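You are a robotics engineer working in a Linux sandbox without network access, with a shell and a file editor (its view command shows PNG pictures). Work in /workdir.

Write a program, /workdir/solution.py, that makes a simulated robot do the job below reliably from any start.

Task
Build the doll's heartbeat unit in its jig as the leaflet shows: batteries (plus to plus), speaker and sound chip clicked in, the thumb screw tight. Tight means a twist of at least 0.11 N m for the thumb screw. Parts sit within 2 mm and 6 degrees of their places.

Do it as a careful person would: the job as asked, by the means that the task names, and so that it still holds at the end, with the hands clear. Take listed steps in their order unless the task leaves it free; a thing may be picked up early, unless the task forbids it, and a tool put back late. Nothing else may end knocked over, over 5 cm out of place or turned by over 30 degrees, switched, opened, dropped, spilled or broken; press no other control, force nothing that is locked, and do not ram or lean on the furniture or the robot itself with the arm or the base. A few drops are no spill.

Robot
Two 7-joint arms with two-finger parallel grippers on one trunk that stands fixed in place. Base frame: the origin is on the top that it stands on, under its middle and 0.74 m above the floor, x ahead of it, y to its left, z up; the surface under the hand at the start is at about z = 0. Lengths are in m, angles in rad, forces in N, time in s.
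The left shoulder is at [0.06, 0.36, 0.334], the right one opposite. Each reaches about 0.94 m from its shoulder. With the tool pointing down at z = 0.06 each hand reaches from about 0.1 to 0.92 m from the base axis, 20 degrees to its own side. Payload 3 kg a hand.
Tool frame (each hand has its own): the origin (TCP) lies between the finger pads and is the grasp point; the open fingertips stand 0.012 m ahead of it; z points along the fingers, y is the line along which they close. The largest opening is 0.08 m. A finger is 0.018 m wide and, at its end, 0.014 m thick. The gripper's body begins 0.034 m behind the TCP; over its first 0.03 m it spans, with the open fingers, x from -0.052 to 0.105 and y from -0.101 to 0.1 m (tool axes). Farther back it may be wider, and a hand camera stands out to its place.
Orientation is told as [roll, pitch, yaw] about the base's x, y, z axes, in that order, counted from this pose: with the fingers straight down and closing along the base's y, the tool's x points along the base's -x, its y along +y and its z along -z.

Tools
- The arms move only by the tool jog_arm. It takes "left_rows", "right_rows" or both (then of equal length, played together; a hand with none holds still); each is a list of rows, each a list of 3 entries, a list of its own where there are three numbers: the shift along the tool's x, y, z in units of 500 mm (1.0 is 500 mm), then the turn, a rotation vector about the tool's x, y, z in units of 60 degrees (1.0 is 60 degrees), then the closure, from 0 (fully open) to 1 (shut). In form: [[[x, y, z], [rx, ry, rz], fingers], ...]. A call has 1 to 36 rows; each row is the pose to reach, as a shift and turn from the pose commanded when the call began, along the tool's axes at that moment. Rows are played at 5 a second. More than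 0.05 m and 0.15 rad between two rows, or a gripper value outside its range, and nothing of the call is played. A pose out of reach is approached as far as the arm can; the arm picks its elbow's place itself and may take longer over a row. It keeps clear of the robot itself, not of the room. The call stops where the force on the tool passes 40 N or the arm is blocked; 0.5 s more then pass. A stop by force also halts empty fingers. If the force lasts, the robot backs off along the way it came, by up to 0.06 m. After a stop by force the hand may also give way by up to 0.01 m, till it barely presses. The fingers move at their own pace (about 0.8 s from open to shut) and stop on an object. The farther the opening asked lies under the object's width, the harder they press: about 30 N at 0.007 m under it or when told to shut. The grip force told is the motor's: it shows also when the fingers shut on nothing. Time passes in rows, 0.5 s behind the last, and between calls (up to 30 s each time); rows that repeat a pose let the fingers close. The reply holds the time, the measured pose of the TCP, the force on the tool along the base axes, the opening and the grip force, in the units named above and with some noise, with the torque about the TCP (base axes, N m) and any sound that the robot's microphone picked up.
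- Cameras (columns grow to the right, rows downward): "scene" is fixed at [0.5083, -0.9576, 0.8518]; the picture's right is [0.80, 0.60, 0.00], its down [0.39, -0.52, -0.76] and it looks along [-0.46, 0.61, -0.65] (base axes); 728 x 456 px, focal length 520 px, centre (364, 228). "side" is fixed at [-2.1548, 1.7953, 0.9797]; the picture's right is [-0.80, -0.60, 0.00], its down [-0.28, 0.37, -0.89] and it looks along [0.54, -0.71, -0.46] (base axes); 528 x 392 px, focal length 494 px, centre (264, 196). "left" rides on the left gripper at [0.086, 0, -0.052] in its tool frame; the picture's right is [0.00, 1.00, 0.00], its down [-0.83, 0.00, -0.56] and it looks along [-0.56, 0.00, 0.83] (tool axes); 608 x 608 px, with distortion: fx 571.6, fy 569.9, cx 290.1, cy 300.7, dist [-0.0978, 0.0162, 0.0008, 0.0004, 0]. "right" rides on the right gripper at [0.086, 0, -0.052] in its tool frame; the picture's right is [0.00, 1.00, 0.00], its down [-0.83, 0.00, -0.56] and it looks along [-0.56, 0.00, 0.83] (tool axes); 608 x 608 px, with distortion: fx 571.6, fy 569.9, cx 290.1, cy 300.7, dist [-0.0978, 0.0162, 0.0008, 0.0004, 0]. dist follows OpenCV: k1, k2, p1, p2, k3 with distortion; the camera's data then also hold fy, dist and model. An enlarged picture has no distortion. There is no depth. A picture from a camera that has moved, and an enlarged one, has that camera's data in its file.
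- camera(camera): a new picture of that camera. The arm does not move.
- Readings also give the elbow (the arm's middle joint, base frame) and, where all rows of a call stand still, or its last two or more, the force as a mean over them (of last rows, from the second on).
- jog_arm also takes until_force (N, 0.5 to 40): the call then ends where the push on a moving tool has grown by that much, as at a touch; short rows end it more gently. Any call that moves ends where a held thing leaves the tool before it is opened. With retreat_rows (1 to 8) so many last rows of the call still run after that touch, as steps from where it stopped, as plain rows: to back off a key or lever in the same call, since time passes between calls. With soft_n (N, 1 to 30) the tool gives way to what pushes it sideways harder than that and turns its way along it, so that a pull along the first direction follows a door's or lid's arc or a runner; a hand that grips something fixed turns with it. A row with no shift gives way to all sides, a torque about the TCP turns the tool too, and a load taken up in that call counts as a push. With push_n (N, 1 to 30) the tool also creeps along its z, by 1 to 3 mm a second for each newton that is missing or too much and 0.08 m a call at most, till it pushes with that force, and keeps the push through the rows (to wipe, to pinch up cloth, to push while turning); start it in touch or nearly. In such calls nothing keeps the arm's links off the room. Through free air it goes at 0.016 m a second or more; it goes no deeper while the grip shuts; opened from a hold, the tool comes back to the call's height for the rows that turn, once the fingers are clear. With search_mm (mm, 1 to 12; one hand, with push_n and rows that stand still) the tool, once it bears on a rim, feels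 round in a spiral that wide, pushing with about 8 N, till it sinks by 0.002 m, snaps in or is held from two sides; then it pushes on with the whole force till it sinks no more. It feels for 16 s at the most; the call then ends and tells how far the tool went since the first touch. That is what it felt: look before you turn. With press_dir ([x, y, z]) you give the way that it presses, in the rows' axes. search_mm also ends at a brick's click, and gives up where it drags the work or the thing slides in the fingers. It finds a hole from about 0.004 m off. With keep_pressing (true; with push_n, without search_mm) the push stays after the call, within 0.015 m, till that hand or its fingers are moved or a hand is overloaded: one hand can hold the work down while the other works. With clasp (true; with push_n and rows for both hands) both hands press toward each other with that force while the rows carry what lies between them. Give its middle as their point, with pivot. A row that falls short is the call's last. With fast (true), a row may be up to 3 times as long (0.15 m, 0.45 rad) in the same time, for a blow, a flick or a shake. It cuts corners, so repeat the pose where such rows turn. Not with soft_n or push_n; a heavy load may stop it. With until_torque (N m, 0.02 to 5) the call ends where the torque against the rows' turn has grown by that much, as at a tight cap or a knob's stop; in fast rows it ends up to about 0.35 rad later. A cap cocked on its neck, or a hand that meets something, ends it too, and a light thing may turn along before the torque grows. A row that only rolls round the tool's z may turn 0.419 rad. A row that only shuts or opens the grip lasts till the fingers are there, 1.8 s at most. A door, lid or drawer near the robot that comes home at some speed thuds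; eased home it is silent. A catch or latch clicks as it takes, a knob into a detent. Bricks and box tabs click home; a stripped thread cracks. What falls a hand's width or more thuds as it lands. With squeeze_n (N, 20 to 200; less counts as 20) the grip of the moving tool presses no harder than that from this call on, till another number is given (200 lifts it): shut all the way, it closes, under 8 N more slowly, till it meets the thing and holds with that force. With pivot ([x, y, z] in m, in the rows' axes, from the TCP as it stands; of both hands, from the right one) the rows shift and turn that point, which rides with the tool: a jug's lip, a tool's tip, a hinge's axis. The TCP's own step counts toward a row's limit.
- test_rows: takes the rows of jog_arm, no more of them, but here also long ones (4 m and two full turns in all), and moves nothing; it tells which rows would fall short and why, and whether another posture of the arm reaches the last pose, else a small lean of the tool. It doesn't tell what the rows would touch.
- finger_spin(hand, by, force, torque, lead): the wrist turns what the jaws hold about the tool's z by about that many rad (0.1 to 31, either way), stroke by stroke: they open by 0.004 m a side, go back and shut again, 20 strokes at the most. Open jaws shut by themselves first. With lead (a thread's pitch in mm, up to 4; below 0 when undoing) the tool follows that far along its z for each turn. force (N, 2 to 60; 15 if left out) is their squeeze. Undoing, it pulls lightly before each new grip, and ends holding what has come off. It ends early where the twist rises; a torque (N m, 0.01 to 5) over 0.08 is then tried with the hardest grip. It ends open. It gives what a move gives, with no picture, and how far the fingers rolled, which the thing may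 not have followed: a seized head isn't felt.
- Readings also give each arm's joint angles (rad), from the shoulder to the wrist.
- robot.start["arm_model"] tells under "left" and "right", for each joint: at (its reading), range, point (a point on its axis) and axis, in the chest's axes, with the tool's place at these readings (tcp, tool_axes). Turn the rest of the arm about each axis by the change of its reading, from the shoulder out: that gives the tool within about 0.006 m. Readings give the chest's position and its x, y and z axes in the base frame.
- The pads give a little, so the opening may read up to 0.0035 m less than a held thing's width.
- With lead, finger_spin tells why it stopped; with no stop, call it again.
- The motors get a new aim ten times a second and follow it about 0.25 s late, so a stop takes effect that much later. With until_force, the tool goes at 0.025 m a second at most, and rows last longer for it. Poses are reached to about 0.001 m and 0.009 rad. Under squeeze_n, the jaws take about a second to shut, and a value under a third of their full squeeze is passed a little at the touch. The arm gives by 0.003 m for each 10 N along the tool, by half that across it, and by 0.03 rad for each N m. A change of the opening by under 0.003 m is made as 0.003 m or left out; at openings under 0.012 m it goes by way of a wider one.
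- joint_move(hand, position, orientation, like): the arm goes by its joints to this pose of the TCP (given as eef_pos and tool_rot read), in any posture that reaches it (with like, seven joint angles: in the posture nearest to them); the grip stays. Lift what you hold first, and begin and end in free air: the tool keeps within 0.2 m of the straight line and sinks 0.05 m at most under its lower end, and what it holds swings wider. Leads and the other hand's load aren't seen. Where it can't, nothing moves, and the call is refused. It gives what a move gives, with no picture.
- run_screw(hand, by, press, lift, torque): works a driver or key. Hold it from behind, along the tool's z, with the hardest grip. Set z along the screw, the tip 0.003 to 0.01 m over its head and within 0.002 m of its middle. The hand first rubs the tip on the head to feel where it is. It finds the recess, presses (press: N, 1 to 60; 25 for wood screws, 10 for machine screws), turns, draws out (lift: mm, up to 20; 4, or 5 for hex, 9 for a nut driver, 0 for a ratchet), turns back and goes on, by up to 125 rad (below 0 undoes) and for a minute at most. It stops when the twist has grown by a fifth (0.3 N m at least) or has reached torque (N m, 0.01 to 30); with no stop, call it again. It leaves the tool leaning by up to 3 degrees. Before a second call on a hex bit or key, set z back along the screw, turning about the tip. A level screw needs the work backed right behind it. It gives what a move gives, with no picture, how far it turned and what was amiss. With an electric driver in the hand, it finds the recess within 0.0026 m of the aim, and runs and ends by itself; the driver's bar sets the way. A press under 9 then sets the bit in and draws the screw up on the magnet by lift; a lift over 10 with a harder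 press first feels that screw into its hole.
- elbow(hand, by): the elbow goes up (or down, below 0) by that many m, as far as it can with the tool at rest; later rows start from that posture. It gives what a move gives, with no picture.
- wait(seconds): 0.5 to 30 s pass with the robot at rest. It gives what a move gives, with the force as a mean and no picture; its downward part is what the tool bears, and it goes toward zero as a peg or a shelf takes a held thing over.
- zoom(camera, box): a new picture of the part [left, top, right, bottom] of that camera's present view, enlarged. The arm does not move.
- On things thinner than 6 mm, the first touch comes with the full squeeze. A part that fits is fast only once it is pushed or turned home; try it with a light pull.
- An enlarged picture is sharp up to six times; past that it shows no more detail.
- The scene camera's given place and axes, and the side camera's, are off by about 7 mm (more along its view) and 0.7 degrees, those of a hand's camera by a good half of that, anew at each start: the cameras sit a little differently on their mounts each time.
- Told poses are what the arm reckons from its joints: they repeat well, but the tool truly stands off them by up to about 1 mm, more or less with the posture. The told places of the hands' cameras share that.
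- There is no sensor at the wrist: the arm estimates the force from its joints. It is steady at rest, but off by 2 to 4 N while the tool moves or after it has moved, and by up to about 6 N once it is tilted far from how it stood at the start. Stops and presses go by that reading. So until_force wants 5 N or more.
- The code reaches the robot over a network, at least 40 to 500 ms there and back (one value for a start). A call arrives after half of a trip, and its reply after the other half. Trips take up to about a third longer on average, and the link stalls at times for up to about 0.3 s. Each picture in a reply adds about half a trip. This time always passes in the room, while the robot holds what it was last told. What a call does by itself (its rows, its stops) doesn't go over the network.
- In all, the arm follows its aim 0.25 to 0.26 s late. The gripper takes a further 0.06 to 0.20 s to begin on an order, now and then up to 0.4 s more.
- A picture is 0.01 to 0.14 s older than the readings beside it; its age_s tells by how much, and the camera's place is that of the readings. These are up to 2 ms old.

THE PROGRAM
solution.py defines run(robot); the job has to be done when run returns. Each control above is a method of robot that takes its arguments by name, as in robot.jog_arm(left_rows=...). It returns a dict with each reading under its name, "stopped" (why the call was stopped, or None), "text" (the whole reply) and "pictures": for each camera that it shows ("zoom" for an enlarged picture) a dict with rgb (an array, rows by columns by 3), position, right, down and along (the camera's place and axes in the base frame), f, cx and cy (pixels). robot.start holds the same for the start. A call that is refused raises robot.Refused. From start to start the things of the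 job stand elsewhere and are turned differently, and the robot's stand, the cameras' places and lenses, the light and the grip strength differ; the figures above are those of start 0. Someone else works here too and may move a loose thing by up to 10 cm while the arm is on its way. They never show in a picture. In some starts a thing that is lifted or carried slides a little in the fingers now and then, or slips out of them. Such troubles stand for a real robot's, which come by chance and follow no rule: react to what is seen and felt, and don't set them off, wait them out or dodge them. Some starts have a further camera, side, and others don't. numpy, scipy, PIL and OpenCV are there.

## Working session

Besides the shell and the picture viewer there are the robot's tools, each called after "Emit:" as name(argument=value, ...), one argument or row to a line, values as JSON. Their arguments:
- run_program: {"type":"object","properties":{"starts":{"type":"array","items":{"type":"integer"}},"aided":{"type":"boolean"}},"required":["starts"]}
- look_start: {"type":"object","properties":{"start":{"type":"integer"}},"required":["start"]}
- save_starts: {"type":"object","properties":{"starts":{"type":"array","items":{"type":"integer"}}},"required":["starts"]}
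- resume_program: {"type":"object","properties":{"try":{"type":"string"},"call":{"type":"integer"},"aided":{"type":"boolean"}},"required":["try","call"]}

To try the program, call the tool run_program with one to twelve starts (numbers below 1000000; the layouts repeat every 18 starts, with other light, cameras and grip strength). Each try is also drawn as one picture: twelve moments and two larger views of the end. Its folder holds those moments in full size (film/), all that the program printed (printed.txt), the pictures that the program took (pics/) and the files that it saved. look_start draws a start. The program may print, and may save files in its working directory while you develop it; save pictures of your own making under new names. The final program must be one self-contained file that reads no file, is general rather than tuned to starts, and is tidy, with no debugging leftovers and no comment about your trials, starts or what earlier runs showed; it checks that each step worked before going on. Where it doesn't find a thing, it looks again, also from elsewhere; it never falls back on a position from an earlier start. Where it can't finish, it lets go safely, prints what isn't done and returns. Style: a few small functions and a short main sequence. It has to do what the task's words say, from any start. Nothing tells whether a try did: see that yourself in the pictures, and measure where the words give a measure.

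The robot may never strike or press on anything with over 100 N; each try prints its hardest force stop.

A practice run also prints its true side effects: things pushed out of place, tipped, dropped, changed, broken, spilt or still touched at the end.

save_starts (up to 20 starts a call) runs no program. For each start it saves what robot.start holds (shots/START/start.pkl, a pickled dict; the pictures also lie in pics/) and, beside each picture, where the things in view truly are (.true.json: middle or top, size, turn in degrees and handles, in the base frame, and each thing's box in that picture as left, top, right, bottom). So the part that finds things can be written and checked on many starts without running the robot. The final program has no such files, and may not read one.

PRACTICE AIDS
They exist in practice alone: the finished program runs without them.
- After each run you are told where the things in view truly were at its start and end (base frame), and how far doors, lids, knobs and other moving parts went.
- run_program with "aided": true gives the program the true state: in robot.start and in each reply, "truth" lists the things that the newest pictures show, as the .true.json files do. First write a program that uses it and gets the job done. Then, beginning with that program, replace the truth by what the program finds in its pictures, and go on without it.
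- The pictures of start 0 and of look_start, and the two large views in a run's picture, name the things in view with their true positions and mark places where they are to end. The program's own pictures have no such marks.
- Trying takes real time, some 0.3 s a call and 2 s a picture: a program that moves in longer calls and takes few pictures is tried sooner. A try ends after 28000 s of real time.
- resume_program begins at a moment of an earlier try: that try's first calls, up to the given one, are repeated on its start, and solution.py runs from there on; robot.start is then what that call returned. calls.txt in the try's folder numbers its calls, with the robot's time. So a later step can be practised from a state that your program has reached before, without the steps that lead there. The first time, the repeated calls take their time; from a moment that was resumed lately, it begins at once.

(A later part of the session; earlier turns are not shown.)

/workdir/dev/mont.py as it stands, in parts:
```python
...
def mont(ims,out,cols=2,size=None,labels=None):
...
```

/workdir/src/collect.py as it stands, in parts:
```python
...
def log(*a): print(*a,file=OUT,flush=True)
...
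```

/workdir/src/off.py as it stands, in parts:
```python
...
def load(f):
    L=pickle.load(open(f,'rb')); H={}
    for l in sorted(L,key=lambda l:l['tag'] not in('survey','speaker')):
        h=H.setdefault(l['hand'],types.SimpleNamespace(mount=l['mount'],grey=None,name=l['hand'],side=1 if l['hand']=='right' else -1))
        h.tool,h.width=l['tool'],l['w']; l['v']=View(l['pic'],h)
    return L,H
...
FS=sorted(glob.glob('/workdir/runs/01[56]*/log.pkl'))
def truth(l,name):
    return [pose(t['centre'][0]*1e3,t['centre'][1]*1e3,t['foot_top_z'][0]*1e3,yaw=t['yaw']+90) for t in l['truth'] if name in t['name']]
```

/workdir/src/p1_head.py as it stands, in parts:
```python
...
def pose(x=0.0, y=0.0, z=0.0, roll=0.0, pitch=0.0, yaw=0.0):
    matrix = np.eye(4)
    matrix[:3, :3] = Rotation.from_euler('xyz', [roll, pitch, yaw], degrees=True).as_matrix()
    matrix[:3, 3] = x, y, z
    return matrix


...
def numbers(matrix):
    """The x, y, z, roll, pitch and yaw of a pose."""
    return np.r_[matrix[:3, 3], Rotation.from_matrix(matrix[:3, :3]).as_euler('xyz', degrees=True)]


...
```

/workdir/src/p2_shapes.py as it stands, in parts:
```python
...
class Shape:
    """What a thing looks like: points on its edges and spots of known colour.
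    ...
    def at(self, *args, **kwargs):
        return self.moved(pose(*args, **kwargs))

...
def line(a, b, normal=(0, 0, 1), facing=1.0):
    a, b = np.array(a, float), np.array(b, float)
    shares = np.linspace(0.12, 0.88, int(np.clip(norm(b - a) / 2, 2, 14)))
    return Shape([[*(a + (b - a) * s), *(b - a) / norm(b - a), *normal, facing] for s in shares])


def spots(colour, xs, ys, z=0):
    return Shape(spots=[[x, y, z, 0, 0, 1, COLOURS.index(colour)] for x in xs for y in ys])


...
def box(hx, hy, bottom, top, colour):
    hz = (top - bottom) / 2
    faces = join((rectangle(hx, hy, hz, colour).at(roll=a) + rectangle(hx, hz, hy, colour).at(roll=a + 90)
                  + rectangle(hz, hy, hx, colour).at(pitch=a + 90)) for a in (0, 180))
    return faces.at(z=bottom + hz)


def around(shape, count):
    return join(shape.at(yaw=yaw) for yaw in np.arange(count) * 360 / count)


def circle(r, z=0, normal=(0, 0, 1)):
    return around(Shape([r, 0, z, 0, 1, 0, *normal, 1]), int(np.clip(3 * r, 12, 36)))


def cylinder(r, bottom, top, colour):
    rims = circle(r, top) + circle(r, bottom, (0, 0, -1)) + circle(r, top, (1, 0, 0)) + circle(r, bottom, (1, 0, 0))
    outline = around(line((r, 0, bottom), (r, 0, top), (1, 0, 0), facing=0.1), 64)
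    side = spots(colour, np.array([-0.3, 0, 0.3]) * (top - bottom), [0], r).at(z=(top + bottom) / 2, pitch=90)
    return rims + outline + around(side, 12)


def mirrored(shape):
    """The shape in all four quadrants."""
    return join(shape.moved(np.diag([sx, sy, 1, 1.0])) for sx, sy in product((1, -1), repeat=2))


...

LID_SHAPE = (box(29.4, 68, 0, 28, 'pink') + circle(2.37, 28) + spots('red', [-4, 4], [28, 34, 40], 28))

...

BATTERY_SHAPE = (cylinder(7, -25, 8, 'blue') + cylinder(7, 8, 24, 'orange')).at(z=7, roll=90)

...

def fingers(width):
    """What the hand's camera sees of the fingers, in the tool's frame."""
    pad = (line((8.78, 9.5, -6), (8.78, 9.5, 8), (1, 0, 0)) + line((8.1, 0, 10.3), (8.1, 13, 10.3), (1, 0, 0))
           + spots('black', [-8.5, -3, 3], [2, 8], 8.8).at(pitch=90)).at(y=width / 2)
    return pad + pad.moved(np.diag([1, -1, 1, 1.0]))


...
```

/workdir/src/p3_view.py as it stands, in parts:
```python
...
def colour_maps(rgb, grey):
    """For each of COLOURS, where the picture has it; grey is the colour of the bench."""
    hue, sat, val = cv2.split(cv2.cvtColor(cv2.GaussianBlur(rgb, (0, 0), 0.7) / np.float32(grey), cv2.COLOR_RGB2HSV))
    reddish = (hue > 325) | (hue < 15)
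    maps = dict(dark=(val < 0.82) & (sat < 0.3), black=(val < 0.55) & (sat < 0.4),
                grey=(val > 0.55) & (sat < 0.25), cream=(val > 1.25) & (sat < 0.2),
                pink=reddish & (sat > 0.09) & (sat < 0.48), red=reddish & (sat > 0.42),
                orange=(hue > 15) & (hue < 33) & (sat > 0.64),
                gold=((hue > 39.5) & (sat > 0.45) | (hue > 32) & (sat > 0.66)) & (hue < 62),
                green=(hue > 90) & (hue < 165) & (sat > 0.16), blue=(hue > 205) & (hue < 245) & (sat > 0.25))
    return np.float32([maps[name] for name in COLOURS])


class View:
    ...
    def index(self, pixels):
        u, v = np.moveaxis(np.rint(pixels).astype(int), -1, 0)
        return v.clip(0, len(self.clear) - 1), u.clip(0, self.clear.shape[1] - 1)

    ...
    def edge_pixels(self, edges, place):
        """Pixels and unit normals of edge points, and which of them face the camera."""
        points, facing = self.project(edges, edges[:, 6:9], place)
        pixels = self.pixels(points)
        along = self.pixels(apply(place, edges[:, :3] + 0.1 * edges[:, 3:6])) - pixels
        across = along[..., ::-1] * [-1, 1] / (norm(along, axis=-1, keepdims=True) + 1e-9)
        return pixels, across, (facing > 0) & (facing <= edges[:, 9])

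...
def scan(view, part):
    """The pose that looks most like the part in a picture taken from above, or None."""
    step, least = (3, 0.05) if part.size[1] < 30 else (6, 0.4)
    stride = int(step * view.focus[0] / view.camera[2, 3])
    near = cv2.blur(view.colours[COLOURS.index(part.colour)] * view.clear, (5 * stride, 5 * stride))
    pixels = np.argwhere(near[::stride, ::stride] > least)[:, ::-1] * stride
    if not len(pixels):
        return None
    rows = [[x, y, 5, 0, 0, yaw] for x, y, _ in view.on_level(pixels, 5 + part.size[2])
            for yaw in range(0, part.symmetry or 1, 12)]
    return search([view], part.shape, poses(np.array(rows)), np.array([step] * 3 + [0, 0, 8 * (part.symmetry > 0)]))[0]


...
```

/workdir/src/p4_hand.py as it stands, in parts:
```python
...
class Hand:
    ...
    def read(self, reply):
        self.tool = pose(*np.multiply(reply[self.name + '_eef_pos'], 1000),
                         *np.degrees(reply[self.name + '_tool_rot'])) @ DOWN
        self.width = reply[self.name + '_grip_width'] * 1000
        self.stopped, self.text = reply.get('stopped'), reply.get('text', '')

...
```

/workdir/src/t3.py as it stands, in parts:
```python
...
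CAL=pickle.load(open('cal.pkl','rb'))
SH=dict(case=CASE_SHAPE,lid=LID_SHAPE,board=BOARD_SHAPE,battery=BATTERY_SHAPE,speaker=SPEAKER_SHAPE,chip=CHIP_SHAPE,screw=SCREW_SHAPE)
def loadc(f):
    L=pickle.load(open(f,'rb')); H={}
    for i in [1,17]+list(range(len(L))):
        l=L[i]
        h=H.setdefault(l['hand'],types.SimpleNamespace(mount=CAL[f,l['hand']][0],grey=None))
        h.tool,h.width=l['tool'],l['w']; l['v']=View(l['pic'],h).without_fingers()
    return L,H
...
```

```bash
cd /workdir/src; cat off.py t1.py t3.py t5.py t5s.py collect.py
```

```text
import pickle,glob,sys,types,time
sys.path.insert(0,'/workdir/dev')
from mont import mont
import os
for f in ('p1_head','p2_shapes','p3_view','p3b_find'):
    if os.path.exists('/workdir/src/'+f+'.py'): exec(open('/workdir/src/'+f+'.py').read())
np.set_printoptions(precision=2,suppress=True,linewidth=200)
def load(f):
    L=pickle.load(open(f,'rb')); H={}
    for l in sorted(L,key=lambda l:l['tag'] not in('survey','speaker')):
        h=H.setdefault(l['hand'],types.SimpleNamespace(mount=l['mount'],grey=None,name=l['hand'],side=1 if l['hand']=='right' else -1))
        h.tool,h.width=l['tool'],l['w']; l['v']=View(l['pic'],h)
    return L,H
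def draw(v,shape,T,im=None,box=None,z=1):
    im=(v.rgb*(0.6+0.4*v.clear[...,None])).clip(0,255).astype(np.uint8) if im is None else im
    if z!=1: im=cv2.resize(im,None,fx=z,fy=z,interpolation=cv2.INTER_CUBIC)
    px,ac,sh=v.edge_pixels(shape.edges,inv(v.camera)@T)
    if sh.any():
        off,st=v.nearest_edges(px[sh],ac[sh],2)
        for p,o,s in zip(px[sh],off,st):
            if abs(p).max()<2000: cv2.circle(im,tuple(int(round(((a+.5)*z-.5)*16)) for a in p),16,(0,255,0) if abs(o)<1 and s>.15 else (255,0,255),-1,cv2.LINE_AA,4)
    return im
def crop(v,shape,T,size=300,m=15):
    px,ac,sh=v.edge_pixels(shape.edges,inv(v.camera)@T); lo,hi=px.min(0).clip(0,608),px.max(0).clip(0,608); c=(lo+hi)/2; r=(hi-lo).max()/2+m
    z=max(1,min(4,size/(2*r))); im=draw(v,shape,T,z=z)
    return cv2.resize(cv2.getRectSubPix(im,(int(2*r*z),)*2,tuple(map(float,c*z))),(size,size),interpolation=cv2.INTER_AREA)
FS=sorted(glob.glob('/workdir/runs/01[56]*/log.pkl'))
def truth(l,name):
    return [pose(t['centre'][0]*1e3,t['centre'][1]*1e3,t['foot_top_z'][0]*1e3,yaw=t['yaw']+90) for t in l['truth'] if name in t['name']]
from off import *
import copy
def calibrate(h,views,J):
    v=views[-1]; m0=h.mount
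    T,s0=search([v],fingers(v.width),v.tool[None],np.array([5,3,4,0,0,0]))
    m=h.mount=inv(T)@v.camera
    J,s1=search(views,JIG_SHAPE,J[None],np.array([5,5,1,0,0,1]))
    def cam(d): return m@pose(*d[6:])
    fing=[(copy.deepcopy(v),fingers(v.width),lambda d: inv(cam(d))) for v in views]
    for v in views: v.hide_fingers()
    jig=[(v,JIG_SHAPE,lambda d,v=v: inv(v.tool@cam(d))@J@pose(*d[:6])) for v in views]
    J=at_height(J,0)
    sl=np.array([3,3,.7,.05,.05,1,2,2,2,.5,.5,.5])
    d2,s2=fit_edges(jig+fing,sl,(8,6,4,3,2,2))
    h.mount=cam(d2); return J@pose(*d2[:6]),s0,s1,d2,s2
out={};ims=[]
for f in FS:
    L,H=load(f); J0=pose(340,-210) if 'start9' in f else pose(290,-60)
    for n,h in H.items():
        vs=[l['v'] for l in L if l['hand']==n and l['tag']=='cal']; t=time.time(); m0=h.mount
        J,s0,s1,d2,s2=calibrate(h,vs,J0@pose(4,-5,yaw=.7))
        print(f[18:-8],n[0],(numbers(J)-numbers(J0))[[0,1,2,5]],numbers(inv(m0)@h.mount),'d2',d2[6:9],'%.2f %.2f %.2f %.1fs'%(s0,s1,s2,time.time()-t))
        out[f,n]=(h.mount,J)
        if len(ims)<4 and s2<.8: ims.append(draw(vs[2],fingers(vs[2].width),vs[2].tool,draw(vs[2],JIG_SHAPE,J)))
pickle.dump(out,open('cal.pkl','wb')); ims and mont(ims,'/tmp/a.png',2)
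from off import *
CAL=pickle.load(open('cal.pkl','rb'))
SH=dict(case=CASE_SHAPE,lid=LID_SHAPE,board=BOARD_SHAPE,battery=BATTERY_SHAPE,speaker=SPEAKER_SHAPE,chip=CHIP_SHAPE,screw=SCREW_SHAPE)
def loadc(f):
    L=pickle.load(open(f,'rb')); H={}
    for i in [1,17]+list(range(len(L))):
        l=L[i]
        h=H.setdefault(l['hand'],types.SimpleNamespace(mount=CAL[f,l['hand']][0],grey=None))
        h.tool,h.width=l['tool'],l['w']; l['v']=View(l['pic'],h).without_fingers()
    return L,H
if __name__=='__main__':
  st={}
  for f in FS:
    L,H=loadc(f)
    for l in L:
        v=l['v']; hsv=cv2.cvtColor(cv2.GaussianBlur(v.rgb,(0,0),.7)/np.float32(v.hand.grey),cv2.COLOR_RGB2HSV)
        st.setdefault(('table',l['tag']=='survey'),[]).append([0,0,np.median(hsv[...,2][hsv[...,1]<.2])])
        for n,s in dict(SH,jig=JIG_SHAPE).items():
            if l['tag'] not in('survey',n): continue
            for T in truth(l,n) if n!='jig' else [CAL[f,'right'][1]]:
                pts,fac=v.project(s.spots,s.spots[:,3:6],inv(v.camera)@T); at=v.index(v.pixels(pts)); ok=(fac>.25)&(v.clear[at]>0)
                for c in set(s.spots[ok,6]):
                    x=hsv[at][ok&(s.spots[:,6]==c)].copy()
                    if COLOURS[int(c)] in('pink','red'): x[:,0]=(x[:,0]+180)%360-180
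                    if len(x)>2: st.setdefault((n+' '+COLOURS[int(c)],l['tag']=='survey'),[]).append(np.median(x,0))
  for k in sorted(st): a=np.array(st[k]); print(k,len(a),'h',np.percentile(a[:,0],[2,50,98]).round(),'s',np.percentile(a[:,1],[2,50,98]),'v',np.percentile(a[:,2],[2,50,98]))
from t3 import *
P=dict(case=CASE,lid=LID,board=BOARD,battery=BATTERIES[0],speaker=SPEAKER,chip=CHIP,screw=SCREW)
def err(n,Ts,T):
    e=min((numbers(T)-numbers(U) for U in Ts),key=lambda e:norm(e[:2]))
    e[5]=(e[5]+90)%180-90 if n=='chip' else 0 if n in('screw','speaker') else (e[5]+180)%360-180
    return e
res={}
for f in FS[int(sys.argv[1])::2]:
    L,H=loadc(f)
    for n,p in P.items():
        Ts=[T for l in L[:3] for T in truth(l,n)]
        T=spot([l['v'] for l in L[:3]],p) if n in sys.argv[2:] else Ts[0]@pose(2,-2,3,yaw=3)
        if T is None: print(f,n,'not spotted'); continue
        e=err(n,Ts,T)
        if norm(e[:3])>6 or abs(e[5])>8: print(f,n,'spot err',e)
        ls=[l for l in L if l['tag']==n]
        if not ls or not truth(ls[0],n): continue
        if n=='battery': T=min(Ts,key=lambda T:T[0,3])@pose(2,-2,3,yaw=3)
        A=measure([ls[0]['v']],p,T,[4,4,4,.3,.3,4])
        B=None if A is None else measure([l['v'] for l in ls],p,A,[1.5,1.5,2,.3,.3,1.5])
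        if B is None: print(f,n,'not measured',A is None); continue
        J=CAL[f,ls[0]['hand']][1]; dj=numbers(J)*[1,1,1,0,0,0]-([340,-210,0,0,0,0] if 'start9' in f else [290,-60,0,0,0,0])
        lk=[l['v'].likeness(p.shape,inv(l['v'].camera)@B[None],1)[0] for l in ls]
        res.setdefault(n,[]).append((err(n,truth(ls[0],n),A)-dj,err(n,truth(ls[0],n),B)-dj,lk,crop(ls[1]['v'],p.shape,B)))
pickle.dump(res,open('t5_%s.pkl'%sys.argv[1],'wb'))
from off import *
R=[pickle.load(open(f't5_{k}.pkl','rb')) for k in(0,1)]; ims=[]
for n in R[0]:
    r=R[0][n]+R[1][n]; A=np.array([x[0] for x in r])[:,[0,1,2,5]];B=np.array([x[1] for x in r])[:,[0,1,2,5]]
    print('%8s'%n,len(r),'A',A.mean(0),A.std(0),'B',B.mean(0),B.std(0),'like',np.min([x[2] for x in r],0)); ims+=[r[0][3],r[5][3]]
mont(ims,'/tmp/a.png',4)
import pickle
LOG=[]; OUT=open('out.txt','w')
np.set_printoptions(precision=1,suppress=True,linewidth=200)
def log(*a): print(*a,file=OUT,flush=True)
TR={}
def snap(h,tag):
    r=h.robot.camera(camera=h.name); pic=r['pictures'][h.name]
    LOG.append(dict(tag=tag,hand=h.name,pic=pic,tool=h.tool.copy(),mount=h.mount.copy(),w=h.width,truth=r.get('truth')))
    for t in r.get('truth') or []: TR[t['name'].split()[-1]+('2' if t['name']=='battery' and t['centre'][0]>TR.get('bx',9)+.02 else '')]=t
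    log(tag,numbers(h.tool@DOWN),h.stopped)
def tp(n):
    t=TR[n]; return pose(t['centre'][0]*1e3,t['centre'][1]*1e3,0,yaw=t['yaw']+90)
def calib(h,J):
    h.opening=44
    for yaw in (0,170,90):
        if yaw==170: h.move(J@pose(z=100,yaw=90*h.side)@DOWN)
        h.move(J@pose(z=100,yaw=yaw*h.side)@DOWN); snap(h,'cal')
def visit(h,n,T,zs,w,gz=None):
    h.opening=w
    G=T@pose(yaw=90*h.side)@DOWN
    try:
        for z in zs: h.move(at_height(G,z)); snap(h,n)
    except Trouble as e: log('trouble',e)
    if gz: log(h.robot.test_rows(**{h.name+'_rows':[[[0,0,(h.aim[2,3]-gz)/500],[0,0,0],0]]})['text'][:400])
    h.move(at_height(h.aim,100))
def run(robot):
    L,R=Hand(robot,'left'),Hand(robot,'right')
    for h in (L,R): h.move(at_height(h.aim,370))
    L.swing(pose(300,680,370,yaw=30)@DOWN)
    for k,y in enumerate((-320,-120,80)):
        T=pose(290,y,460,roll=180,yaw=180)@inv(R.mount)
        (R.swing if k==0 else R.move)(T); snap(R,'survey')
    try:
        b=[t for l in LOG for t in l['truth'] if t['name']=='battery']; TR['bx']=min(t['centre'][0] for t in b)
        for t in b: TR['battery2' if t['centre'][0]>TR['bx']+.02 else 'battery']=t
        J=pose(TR['screw']['centre'][0]*1e3+90,TR['screw']['centre'][1]*1e3-23,0)
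        R.swing(J@pose(z=220,yaw=45)@DOWN); calib(R,J)
        visit(R,'case',tp('case'),(90,48),68,13.3)
        visit(R,'lid',tp('lid'),(100,48),68,20)
        R.move(at_height(J@pose(yaw=90)@DOWN,250)); R.swing(pose(300,-680,370,yaw=-30)@DOWN)
        L.swing(J@pose(z=250,yaw=-45)@DOWN); calib(L,J)
        visit(L,'screw',tp('screw'),(80,45),30)
        visit(L,'chip',tp('chip'),(80,45),32)
        T=tp('speaker'); visit(L,'speaker',pose(*T[:3,3]),(80,35),32)
        visit(L,'board',tp('board'),(80,42),50)
        if TR['battery']['centre'][1]>-.4: visit(L,'battery',tp('battery'),(80,40),24)
    finally: pickle.dump(LOG,open('log.pkl','wb'))
```

```bash
cd /workdir/src; cat > t6.py <<'EOF'
from t3 import *
# mean edge strength at true poses as a function of (r, z)
D={}
for f in FS:
    L,H=loadc(f)
    for l in L:
        n=l['tag']
        if n not in SH or not truth(l,n): continue
        J=CAL[f,l['hand']][1]; dj=numbers(J)[:3]*[1,1,0]-([340,-210,0] if 'start9' in f else [290,-60,0])
        v=l['v']; sm=cv2.GaussianBlur(v.light,(0,0),.7); g=np.gradient(sm,axis=1),np.gradient(sm,axis=0)
        for T in truth(l,n): D.setdefault(n,[]).append((v,g,pose(*dj)@T))
def strength(n,shape_of):
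    s=[]
    for v,g,T in D[n]:
        pl=inv(v.camera)@T; e=shape_of.edges
        px,ac,sh=v.edge_pixels(e,pl); sh&=v.clear[v.index(px)]>0
        if sh.sum()<1: continue
        m=np.float32(px[sh][None]); gx,gy=[cv2.remap(a,m,None,cv2.INTER_LINEAR)[0] for a in g]
        s.append(np.tanh(norm(gx*ac[sh,:1]+gy*ac[sh,1:],axis=1)/1.5).mean())
    return np.mean(s) if s else 0
def heat(n,fn,rs,zs,name):
    base=fn(1.,0.); 
    M=np.array([[strength(n,fn(r,z)) for r in rs] for z in zs])
    from scipy.ndimage import maximum_filter
    pk=np.argwhere((M==maximum_filter(M,5))&(M>.25)); pk=sorted(pk,key=lambda p:-M[tuple(p)])[:4]
    print(name,[(round(rs[j],2),round(zs[i],2),round(M[i,j],2)) for i,j in pk],flush=True)
A=np.arange
C={r:None for r in ()}
def circ(r,z,nrm=(0,0,1)):
    a=np.linspace(0,2*np.pi,24,endpoint=False); c,s=np.cos(a),np.sin(a); o=0*a
    N=np.c_[o,o,o+1] if nrm==(0,0,1) else np.c_[c,s,o]
    return Shape(np.c_[r*c,r*s,o+z,-s,c,o,N,o+1])
def side(n,x,z,h,ax,nrm):
    t=np.linspace(-.7*h,.7*h,6); o=0*t; rows=[]
    for sg in(1,-1):
        N=np.c_[o,o,o+1] if nrm=='up' else (np.c_[o+sg,o,o] if ax=='x' else np.c_[o,o+sg,o])
        rows.append(np.c_[o+sg*x,t,o+z,o,o+1,o,N,o+1] if ax=='x' else np.c_[t,o+sg*x,o+z,o+1,o,o,N,o+1])
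    return Shape(np.vstack(rows))
if __name__=='__main__':
  if sys.argv[1]=='0':
    heat('screw',circ,A(8,11,.2),A(14,20,.33),'screw top')
    heat('screw',lambda r,z:circ(r,z,1),A(8.6,11,.2),A(3,14,.33),'screw side')
    heat('speaker',circ,A(8,12,.2),A(10,16,.33),'speaker top')
    heat('speaker',lambda r,z:circ(r,z,1),A(9.6,12,.2),A(-1,8,.33),'speaker side')
  else:
    heat('chip',lambda r,z:side('chip',r,z,6,'x','up'),A(9.6,12,.2),A(12,17,.33),'chip top x')
    heat('chip',lambda r,z:side('chip',r,z,11,'y','up'),A(4.6,7,.2),A(12,17,.33),'chip top y')
    heat('chip',lambda r,z:side('chip',r,z,11,'y','side'),A(5.6,6.3,.2),A(0,10,.33),'chip bottom y')
    heat('lid',lambda r,z:side('lid',r,z,68,'x','up'),A(28,30.4,.2),A(25,30,.33),'lid top x')
    heat('lid',lambda r,z:side('lid',r,z,29,'y','up'),A(66,69.4,.2),A(25,30,.33),'lid top y')
    heat('lid',circ,A(1.6,4,.2),A(25,30,.33),'lid hole')
EOF
export OMP_NUM_THREADS=1; time (python t6.py 0 & python t6.py 1; wait)
```

```text
bash:  3092 Killed                     python t6.py 1

real	0m50.895s
user	0m11.070s
sys	0m23.070s
```

```bash
cd /workdir/src; cat > t7.py <<'EOF'
from t3 import *
ims=[]
for f in FS[2:4]:
    L,H=loadc(f)
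    for n in('screw','chip','speaker','battery'):
        l=[l for l in L if l['tag']==n][-1]; v=l['v']; T=truth(l,n)[0]
        px=v.edge_pixels(SH[n].edges,inv(v.camera)@T)[0]; c=(px.min(0)+px.max(0))/2; r=int((px.max(0)-px.min(0)).max()/2+20)
        ims.append(cv2.resize(cv2.getRectSubPix(v.rgb.clip(0,255).astype(np.uint8),(2*r,2*r),tuple(map(float,c))),(340,340),interpolation=cv2.INTER_CUBIC))
mont(ims,'/tmp/b.png',4)
EOF
OMP_NUM_THREADS=1 python t7.py
```

```text
Traceback (most recent call last):
  File "/workdir/src/t7.py", line 6, in <module>
    l=[l for l in L if l['tag']==n][-1]; v=l['v']; T=truth(l,n)[0]
      ~~~~~~~~~~~~~~~~~~~~~~~~~~~~~^^^^
IndexError: list index out of range
```

View /tmp/b.png

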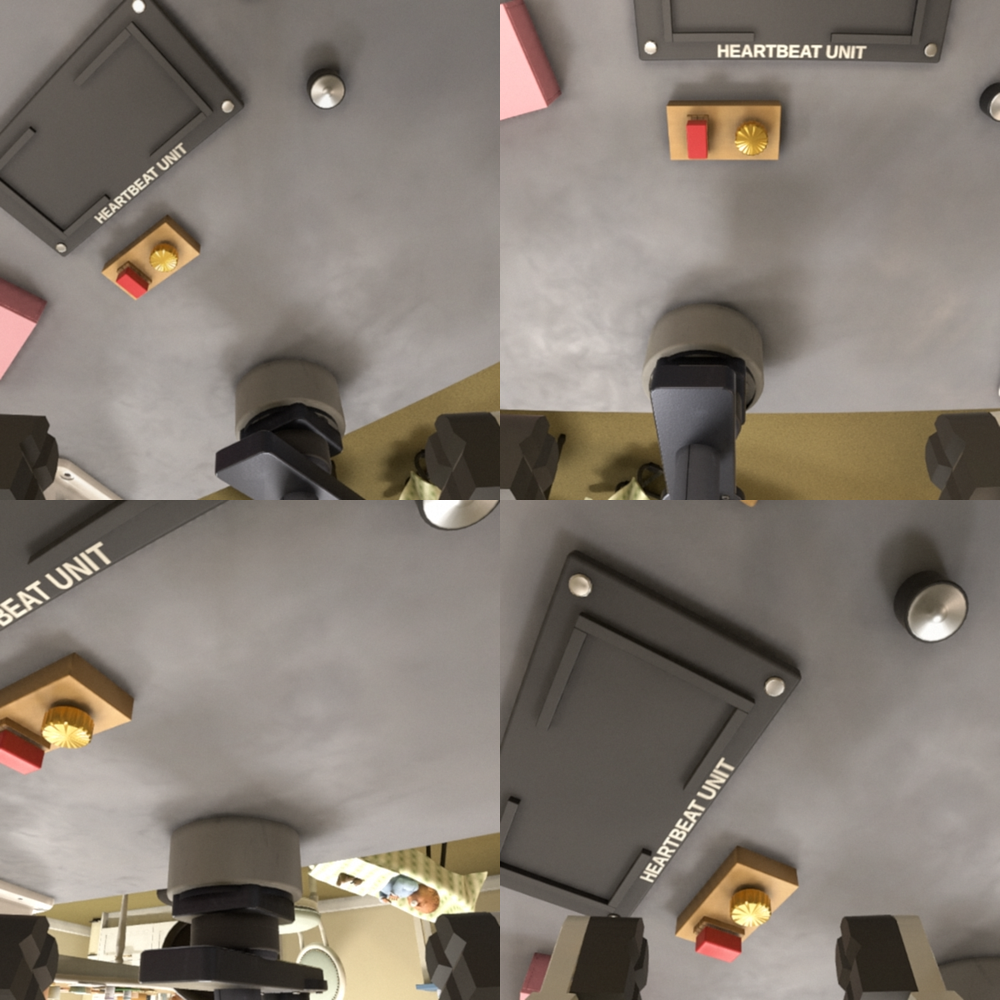

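```bash
cd /workdir/src; free -m | head -2; cat /sys/fs/cgroup/memory.max 2>/dev/null; sed -i 's/return np.float32(\[maps\[name\] for name in COLOURS\])/return np.array([maps[name] for name in COLOURS])/; s/near = cv2.blur(view.colours\[COLOURS.index(part.colour)\] \* view.clear,/near = cv2.blur(np.float32(view.colours[COLOURS.index(part.colour)] * view.clear),/' p3_view.py
python - <<'EOF'
s=open('t6.py').read()
s=s.replace("if n not in SH or not truth(l,n): continue","if n not in (('screw','speaker'),('chip','lid'))[int(sys.argv[1])] or not truth(l,n): continue")
s=s.replace("for T in truth(l,n): D","v.light=v.rgb=v.grain=v.colours=None\n        for T in truth(l,n): D")
open('t6.py','w').write(s)
s=open('t7.py').read().replace("FS[2:4]","FS[0:2]")
open('t7.py','w').write(s)
EOF
export OMP_NUM_THREADS=1; time (python t6.py 0 & python t6.py 1; wait); python t7.py
```

```text
               total        used        free      shared  buff/cache   available
Mem:            3984         326        3568          13         307        3658
chip top x [(np.float64(11.0), np.float64(12.66), np.float64(0.59)), (np.float64(10.8), np.float64(13.98), np.float64(0.58))]
screw top [(np.float64(9.2), np.float64(18.29), np.float64(0.53)), (np.float64(10.0), np.float64(17.3), np.float64(0.5))]
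chip top y [(np.float64(5.2), np.float64(14.97), np.float64(0.49)), (np.float64(5.8), np.float64(14.31), np.float64(0.47)), (np.float64(6.8), np.float64(16.29), np.float64(0.26))]
chip bottom y [(np.float64(6.2), np.float64(4.29), np.float64(0.46)), (np.float64(6.0), np.float64(5.94), np.float64(0.37)), (np.float64(6.2), np.float64(0.0), np.float64(0.27))]
screw side [(np.float64(9.6), np.float64(9.6), np.float64(0.35))]
lid top x [(np.float64(29.8), np.float64(26.98), np.float64(0.31))]
lid top y [(np.float64(67.8), np.float64(27.64), np.float64(0.43))]
speaker top [(np.float64(10.0), np.float64(14.62), np.float64(0.57))]
lid hole [(np.float64(2.4), np.float64(27.64), np.float64(0.69)), (np.float64(1.6), np.float64(26.65), np.float64(0.67))]
speaker side [(np.float64(10.8), np.float64(0.98), np.float64(0.48))]
real	0m19.534s
user	0m35.405s
sys	0m2.729s
```

View /tmp/b.png

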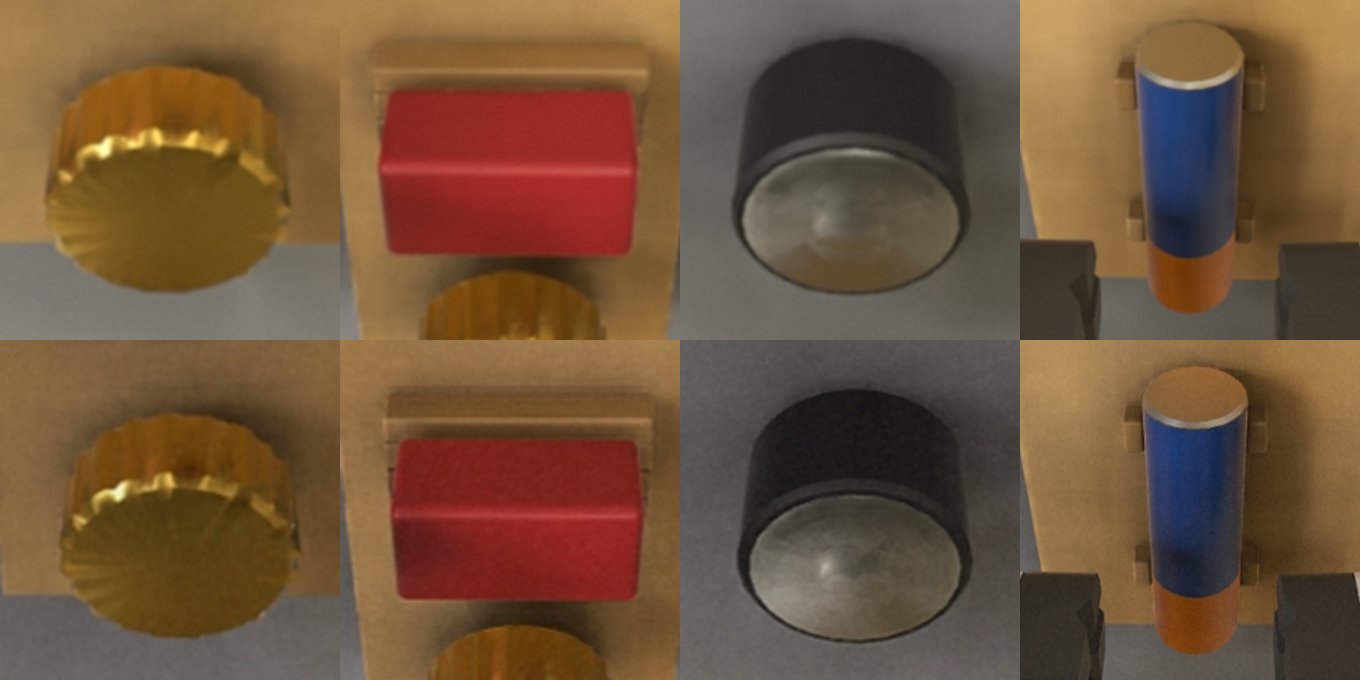

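```bash
cd /workdir/src; python - <<'EOF'
s=open('p2_shapes.py').read()
a=s.index('BATTERY_SHAPE ='); b=s.index('def fingers')
s=s[:a]+'''BATTERY_SHAPE = (tube(7, -24.5, 8, 'blue') + tube(7, 8, 23.5, 'orange') + circle(7, 8, (1, 0, 0))
                 + rim(6.7, -24.8, -1) + rim(6.7, 23.7, 1)).at(z=7, roll=90)

SPEAKER_SHAPE = (tube(11, 1, 13, 'black') + circle(10.9, 0.8, (1, 0, 0)) + circle(10.9, 13, (1, 0, 0)) + circle(9.9, 14.3)
                 + around(spots('dark', [10.4], [0], 14) + spots('grey', [5], [0], 14), 8))

CHIP_SHAPE = box(10.9, 5.7, 4.6, 14.6, 'red')

SCREW_SHAPE = (tube(9.7, 9.6, 17.5, 'gold') + circle(9.6, 9.6, (1, 0, 0)) + circle(9.4, 17.9)
               + around(spots('gold', [3, 7], [0], 18), 6))


'''+s[b:]
a=s.index('def cylinder'); b=s.index('def mirrored')
s=s[:a]+'''def rim(r, z, up):
    return circle(r, z, (0, 0, up)) + circle(r, z, (1, 0, 0))


def tube(r, bottom, top, colour):
    outline = around(line((r, 0, bottom), (r, 0, top), (1, 0, 0), facing=0.1), 64)
    side = spots(colour, np.array([-0.3, 0, 0.3]) * (top - bottom), [0], r).at(z=(top + bottom) / 2, pitch=90)
    return outline + around(side, 12)


'''+s[b:]
s=s.replace("box(29.4, 68, 0, 28, 'pink') + circle(2.37, 28)","box(29.3, 67.8, 0.3, 27.6, 'pink') + circle(2.4, 27.7)")
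open('p2_shapes.py','w').write(s)
EOF
export OMP_NUM_THREADS=1; time (python t5.py 0 & python t5.py 1; wait); python t5s.py
```

```text
/workdir/runs/016_start7/log.pkl case not measured True
/workdir/runs/015_start0/log.pkl case not measured True
     lid 15 A [ 0.05  0.29 -0.13  0.01] [0.53 0.38 0.17 0.34] B [ 0.09  0.26 -0.19  0.02] [0.5  0.43 0.13 0.33] like [0.75 0.69]
   board 15 A [ 0.09 -0.14 -0.28  0.09] [0.33 0.3  0.23 0.32] B [0.   0.04 0.08 0.1 ] [0.28 0.49 0.56 0.33] like [0.78 0.7 ]
 battery 14 A [0.17 0.33 1.69 0.2 ] [0.29 0.9  0.92 0.17] B [0.23 0.32 1.3  0.08] [0.21 0.39 0.39 0.21] like [0.83 0.69]
 speaker 15 A [-0.12 -0.97 -1.19  0.  ] [0.39 0.58 0.59 0.  ] B [-0.09 -0.29  0.15  0.  ] [0.35 0.67 0.6  0.  ] like [0.88 0.78]
    chip 15 A [ 0.16 -0.37 -0.44 -0.02] [0.17 0.35 0.27 0.23] B [ 0.18 -0.09 -0.04 -0.24] [0.15 0.56 0.51 0.25] like [0.89 0.91]
   screw 15 A [ 0.08 -0.06  0.26  0.  ] [0.26 0.45 0.5  0.  ] B [ 0.11 -0.16  0.01  0.  ] [0.24 0.36 0.4  0.  ] like [0.75 0.8 ]
    case 13 A [ 0.03 -0.05  0.32 -0.  ] [0.4  0.36 0.24 0.4 ] B [ 0.06 -0.09  0.29 -0.  ] [0.39 0.31 0.18 0.4 ] like [0.8  0.61]
real	0m32.227s
user	0m59.214s
sys	0m1.700s
```

View /tmp/a.png

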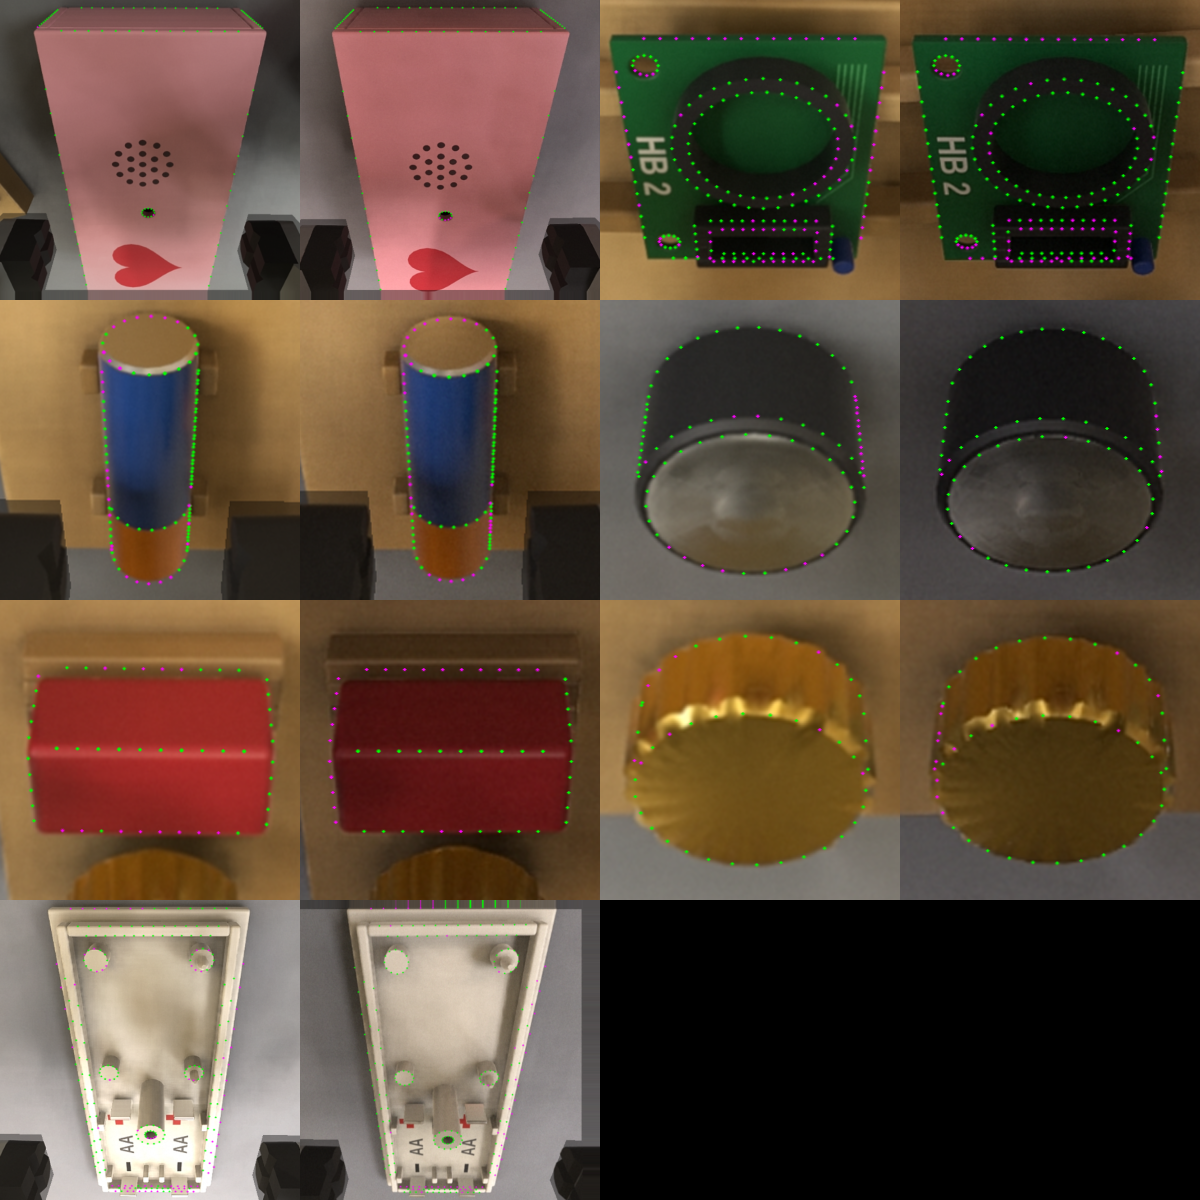

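```bash
cd /workdir/src; sed -i "s/CHIP_SHAPE = box(10.9, 5.7, 4.6, 14.6, 'red')/CHIP_SHAPE = box(10.9, 5.7, 6, 14.6, 'red')/" p2_shapes.py
python - <<'EOF'
s=open('p2_shapes.py').read()
a=s.index('BATTERY_SHAPE ='); b=s.index('SPEAKER_SHAPE =')
s=s[:a]+'''BATTERY_SHAPE = (tube(7.1, -24.5, 8, 'blue') + tube(7.1, 8, 23.5, 'orange') + circle(7.1, 8, (1, 0, 0))
                 + rim(7, -25, -1) + rim(7, 24, 1)).at(z=7, roll=90)

'''+s[b:]
open('p2_shapes.py','w').write(s)
EOF
export OMP_NUM_THREADS=1; (python t5.py 0 & python t5.py 1; wait) >/dev/null; python t5s.py | egrep 'batt|chip'; ls ../runs/016_start7 ../runs/016_start7/pics | head -40 | tr '\n' ' '; head -c 1500 ../runs/016_start7/calls.txt; cat ../dev/o; python - <<'EOF'
import pickle
L=pickle.load(open('/workdir/runs/016_start7/log.pkl','rb'))
for t in L[1]['truth']+L[0]['truth'][:3]: print({k:v for k,v in t.items() if k!='box'})
EOF
```

```text
 battery 14 A [ 0.19 -0.48  0.77  0.32] [0.25 0.26 0.41 0.12] B [ 0.22 -0.31  0.53  0.24] [0.21 0.37 0.44 0.14] like [0.82 0.69]
    chip 15 A [ 0.16 -0.07 -0.16  0.06] [0.17 0.38 0.46 0.16] B [ 0.18  0.   -0.01 -0.13] [0.16 0.5  0.52 0.21] like [0.95 0.92]
../runs/016_start7: calls.txt film film.png log.pkl out.txt pics printed.txt solution.py  ../runs/016_start7/pics: 000_left.json 000_left.png 000_right.json 000_right.png 000_scene.json 000_scene.png 000_side.json 000_side.png 006_right.json 006_right.png 008_right.json 008_right.png 011_right.json 011_right.png 015_right.json 015_right.png 019_right.json 019_right.png 022_right.json 022_right.png 024_right.json 024_right.png 026_right.json 026_right.png 031_right.json 031_right.png 033_right.json 033_right.png 043_left.json 1 1.5 s jog_arm
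2 2.9 s jog_arm
3 6.5 s joint_move
4 8.8 s joint_move
5 9.1 s camera
6 11.3 s jog_arm
7 11.6 s camera
8 13.7 s jog_arm
9 14.0 s camera
10 17.1 s joint_move
11 19.3 s jog_arm
12 19.6 s camera
13 23.1 s jog_arm
14 26.1 s jog_arm
15 26.4 s camera
16 29.5 s jog_arm
17 29.8 s camera
18 32.2 s jog_arm
19 32.5 s camera
20 34.0 s jog_arm
21 34.3 s camera
22 34.7 s test_rows
23 36.1 s jog_arm
24 37.9 s jog_arm
25 38.2 s camera
26 39.7 s jog_arm
27 40.0 s camera
28 40.5 s test_rows
29 41.8 s jog_arm
30 44.2 s jog_arm
31 48.0 s joint_move
32 52.3 s joint_move
33 54.5 s jog_arm
34 54.8 s camera
35 59.1 s jog_arm
36 62.1 s jog_arm
37 62.4 s camera
38 65.5 s jog_arm
39 65.8 s camera
40 67.5 s jog_arm
41 67.8 s camera
42 69.2 s jog_arm
43 69.5 s camera
44 71.0 s jog_arm
45 72.2 s jog_arm
46 72.5 s camera
47 73.8 s jog_arm
48 74.1 s camera
49 75.6 s jog_arm
50 77.2 s jog_arm
51 77.5 s camera
52 79.0 s jog_arm
53 79.3 s camera
54 80.9 s jog_arm
55 82.9 s jog_arm
56 83.2 s camera
57 84.5 s jog_arm
58 84.8 s camera
59 86.3 s jog_arm
60 87.9 s jog_arm
61 88.2 s camera
62 89.6 s jog_arm
63 89.9 s camera
64 91.4 s jog_arm
#!/bin/bash
cd /workdir/runs; d=${1:-$(ls -d * | tail -1)}; echo $d; cut -c1-${2:-330} $d/out.txt
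{'name': 'heartbeat case', 'centre': [0.342, 0.142, 0.014], 'size': [0.136, 0.059, 0.028], 'yaw': -90.0, 'tilt': 0, 'foot_top_z': [0.0, 0.028]}
{'name': 'circuit board', 'centre': [0.342, -0.223, 0.018], 'size': [0.052, 0.04, 0.007], 'yaw': -92.0, 'tilt': 0, 'foot_top_z': [0.014, 0.021]}
{'name': 'heartbeat lid', 'centre': [0.213, 0.128, 0.014], 'size': [0.136, 0.059, 0.028], 'yaw': -66.0, 'tilt': 0, 'foot_top_z': [0.0, 0.028]}
{'name': 'battery', 'centre': [0.318, -0.305, 0.013], 'size': [0.05, 0.014, 0.014], 'yaw': -90.0, 'tilt': 0, 'foot_top_z': [0.006, 0.02]}
{'name': 'battery', 'centre': [0.362, -0.305, 0.013], 'size': [0.05, 0.014, 0.014], 'yaw': -90.0, 'tilt': 0, 'foot_top_z': [0.006, 0.02]}
{'name': 'speaker', 'centre': [0.215, -0.083, 0.007], 'size': [0.022, 0.022, 0.014], 'yaw': -85.0, 'tilt': 0, 'foot_top_z': [0.0, 0.014]}
{'name': 'sound chip', 'centre': [0.2, -0.004, 0.019], 'size': [0.012, 0.022, 0.015], 'yaw': -90.0, 'tilt': 0, 'foot_top_z': [0.012, 0.027]}
{'name': 'thumb screw', 'centre': [0.2, -0.037, 0.015], 'size': [0.02, 0.02, 0.018], 'yaw': -90.0, 'tilt': 0, 'foot_top_z': [0.006, 0.024]}
{'name': 'leaflet', 'centre': [0.551, -0.046, 0.133], 'size': [0.42, 0.193, 0.265], 'yaw': -87.0, 'tilt': 0, 'foot_top_z': [0.0, 0.265]}
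{'name': 'yellow weight', 'centre': [0.228, 0.54, 0.016], 'size': [0.015, 0.015, 0.032], 'yaw': -90.0, 'tilt': 0, 'foot_top_z': [0.0, 0.032]}
{'name': 'leaflet', 'centre': [0.569, 0.66, 0.133], 'size': [0.42, 0.193, 0.265], 'yaw': -90.0, 'tilt': 0, 'foot_top_z': [0.0, 0.265]}
{'name': 'yellow plug', 'centre': [0.172, 0.526, 0.01], 'size': [0.03, 0.03, 0.019], 'yaw': -90.0, 'tilt': 0, 'foot_top_z': [0.0, 0.019]}
{'name': 'hollow doll head', 'centre': [0.31, 0.395, 0.031], 'size': [0.061, 0.061, 0.074], 'yaw': -90.0, 'tilt': 90, 'foot_top_z': [0.0, 0.061]}
{'name': 'heartbeat case', 'centre': [0.342, 0.142, 0.014], 'size': [0.136, 0.059, 0.028], 'yaw': -90.0, 'tilt': 0, 'foot_top_z': [0.0, 0.028]}
{'name': 'circuit board', 'centre': [0.342, -0.223, 0.018], 'size': [0.052, 0.04, 0.007], 'yaw': -92.0, 'tilt': 0, 'foot_top_z': [0.014, 0.021]}
{'name': 'heartbeat lid', 'centre': [0.213, 0.128, 0.014], 'size': [0.136, 0.059, 0.028], 'yaw': -66.0, 'tilt': 0, 'foot_top_z': [0.0, 0.028]}
```

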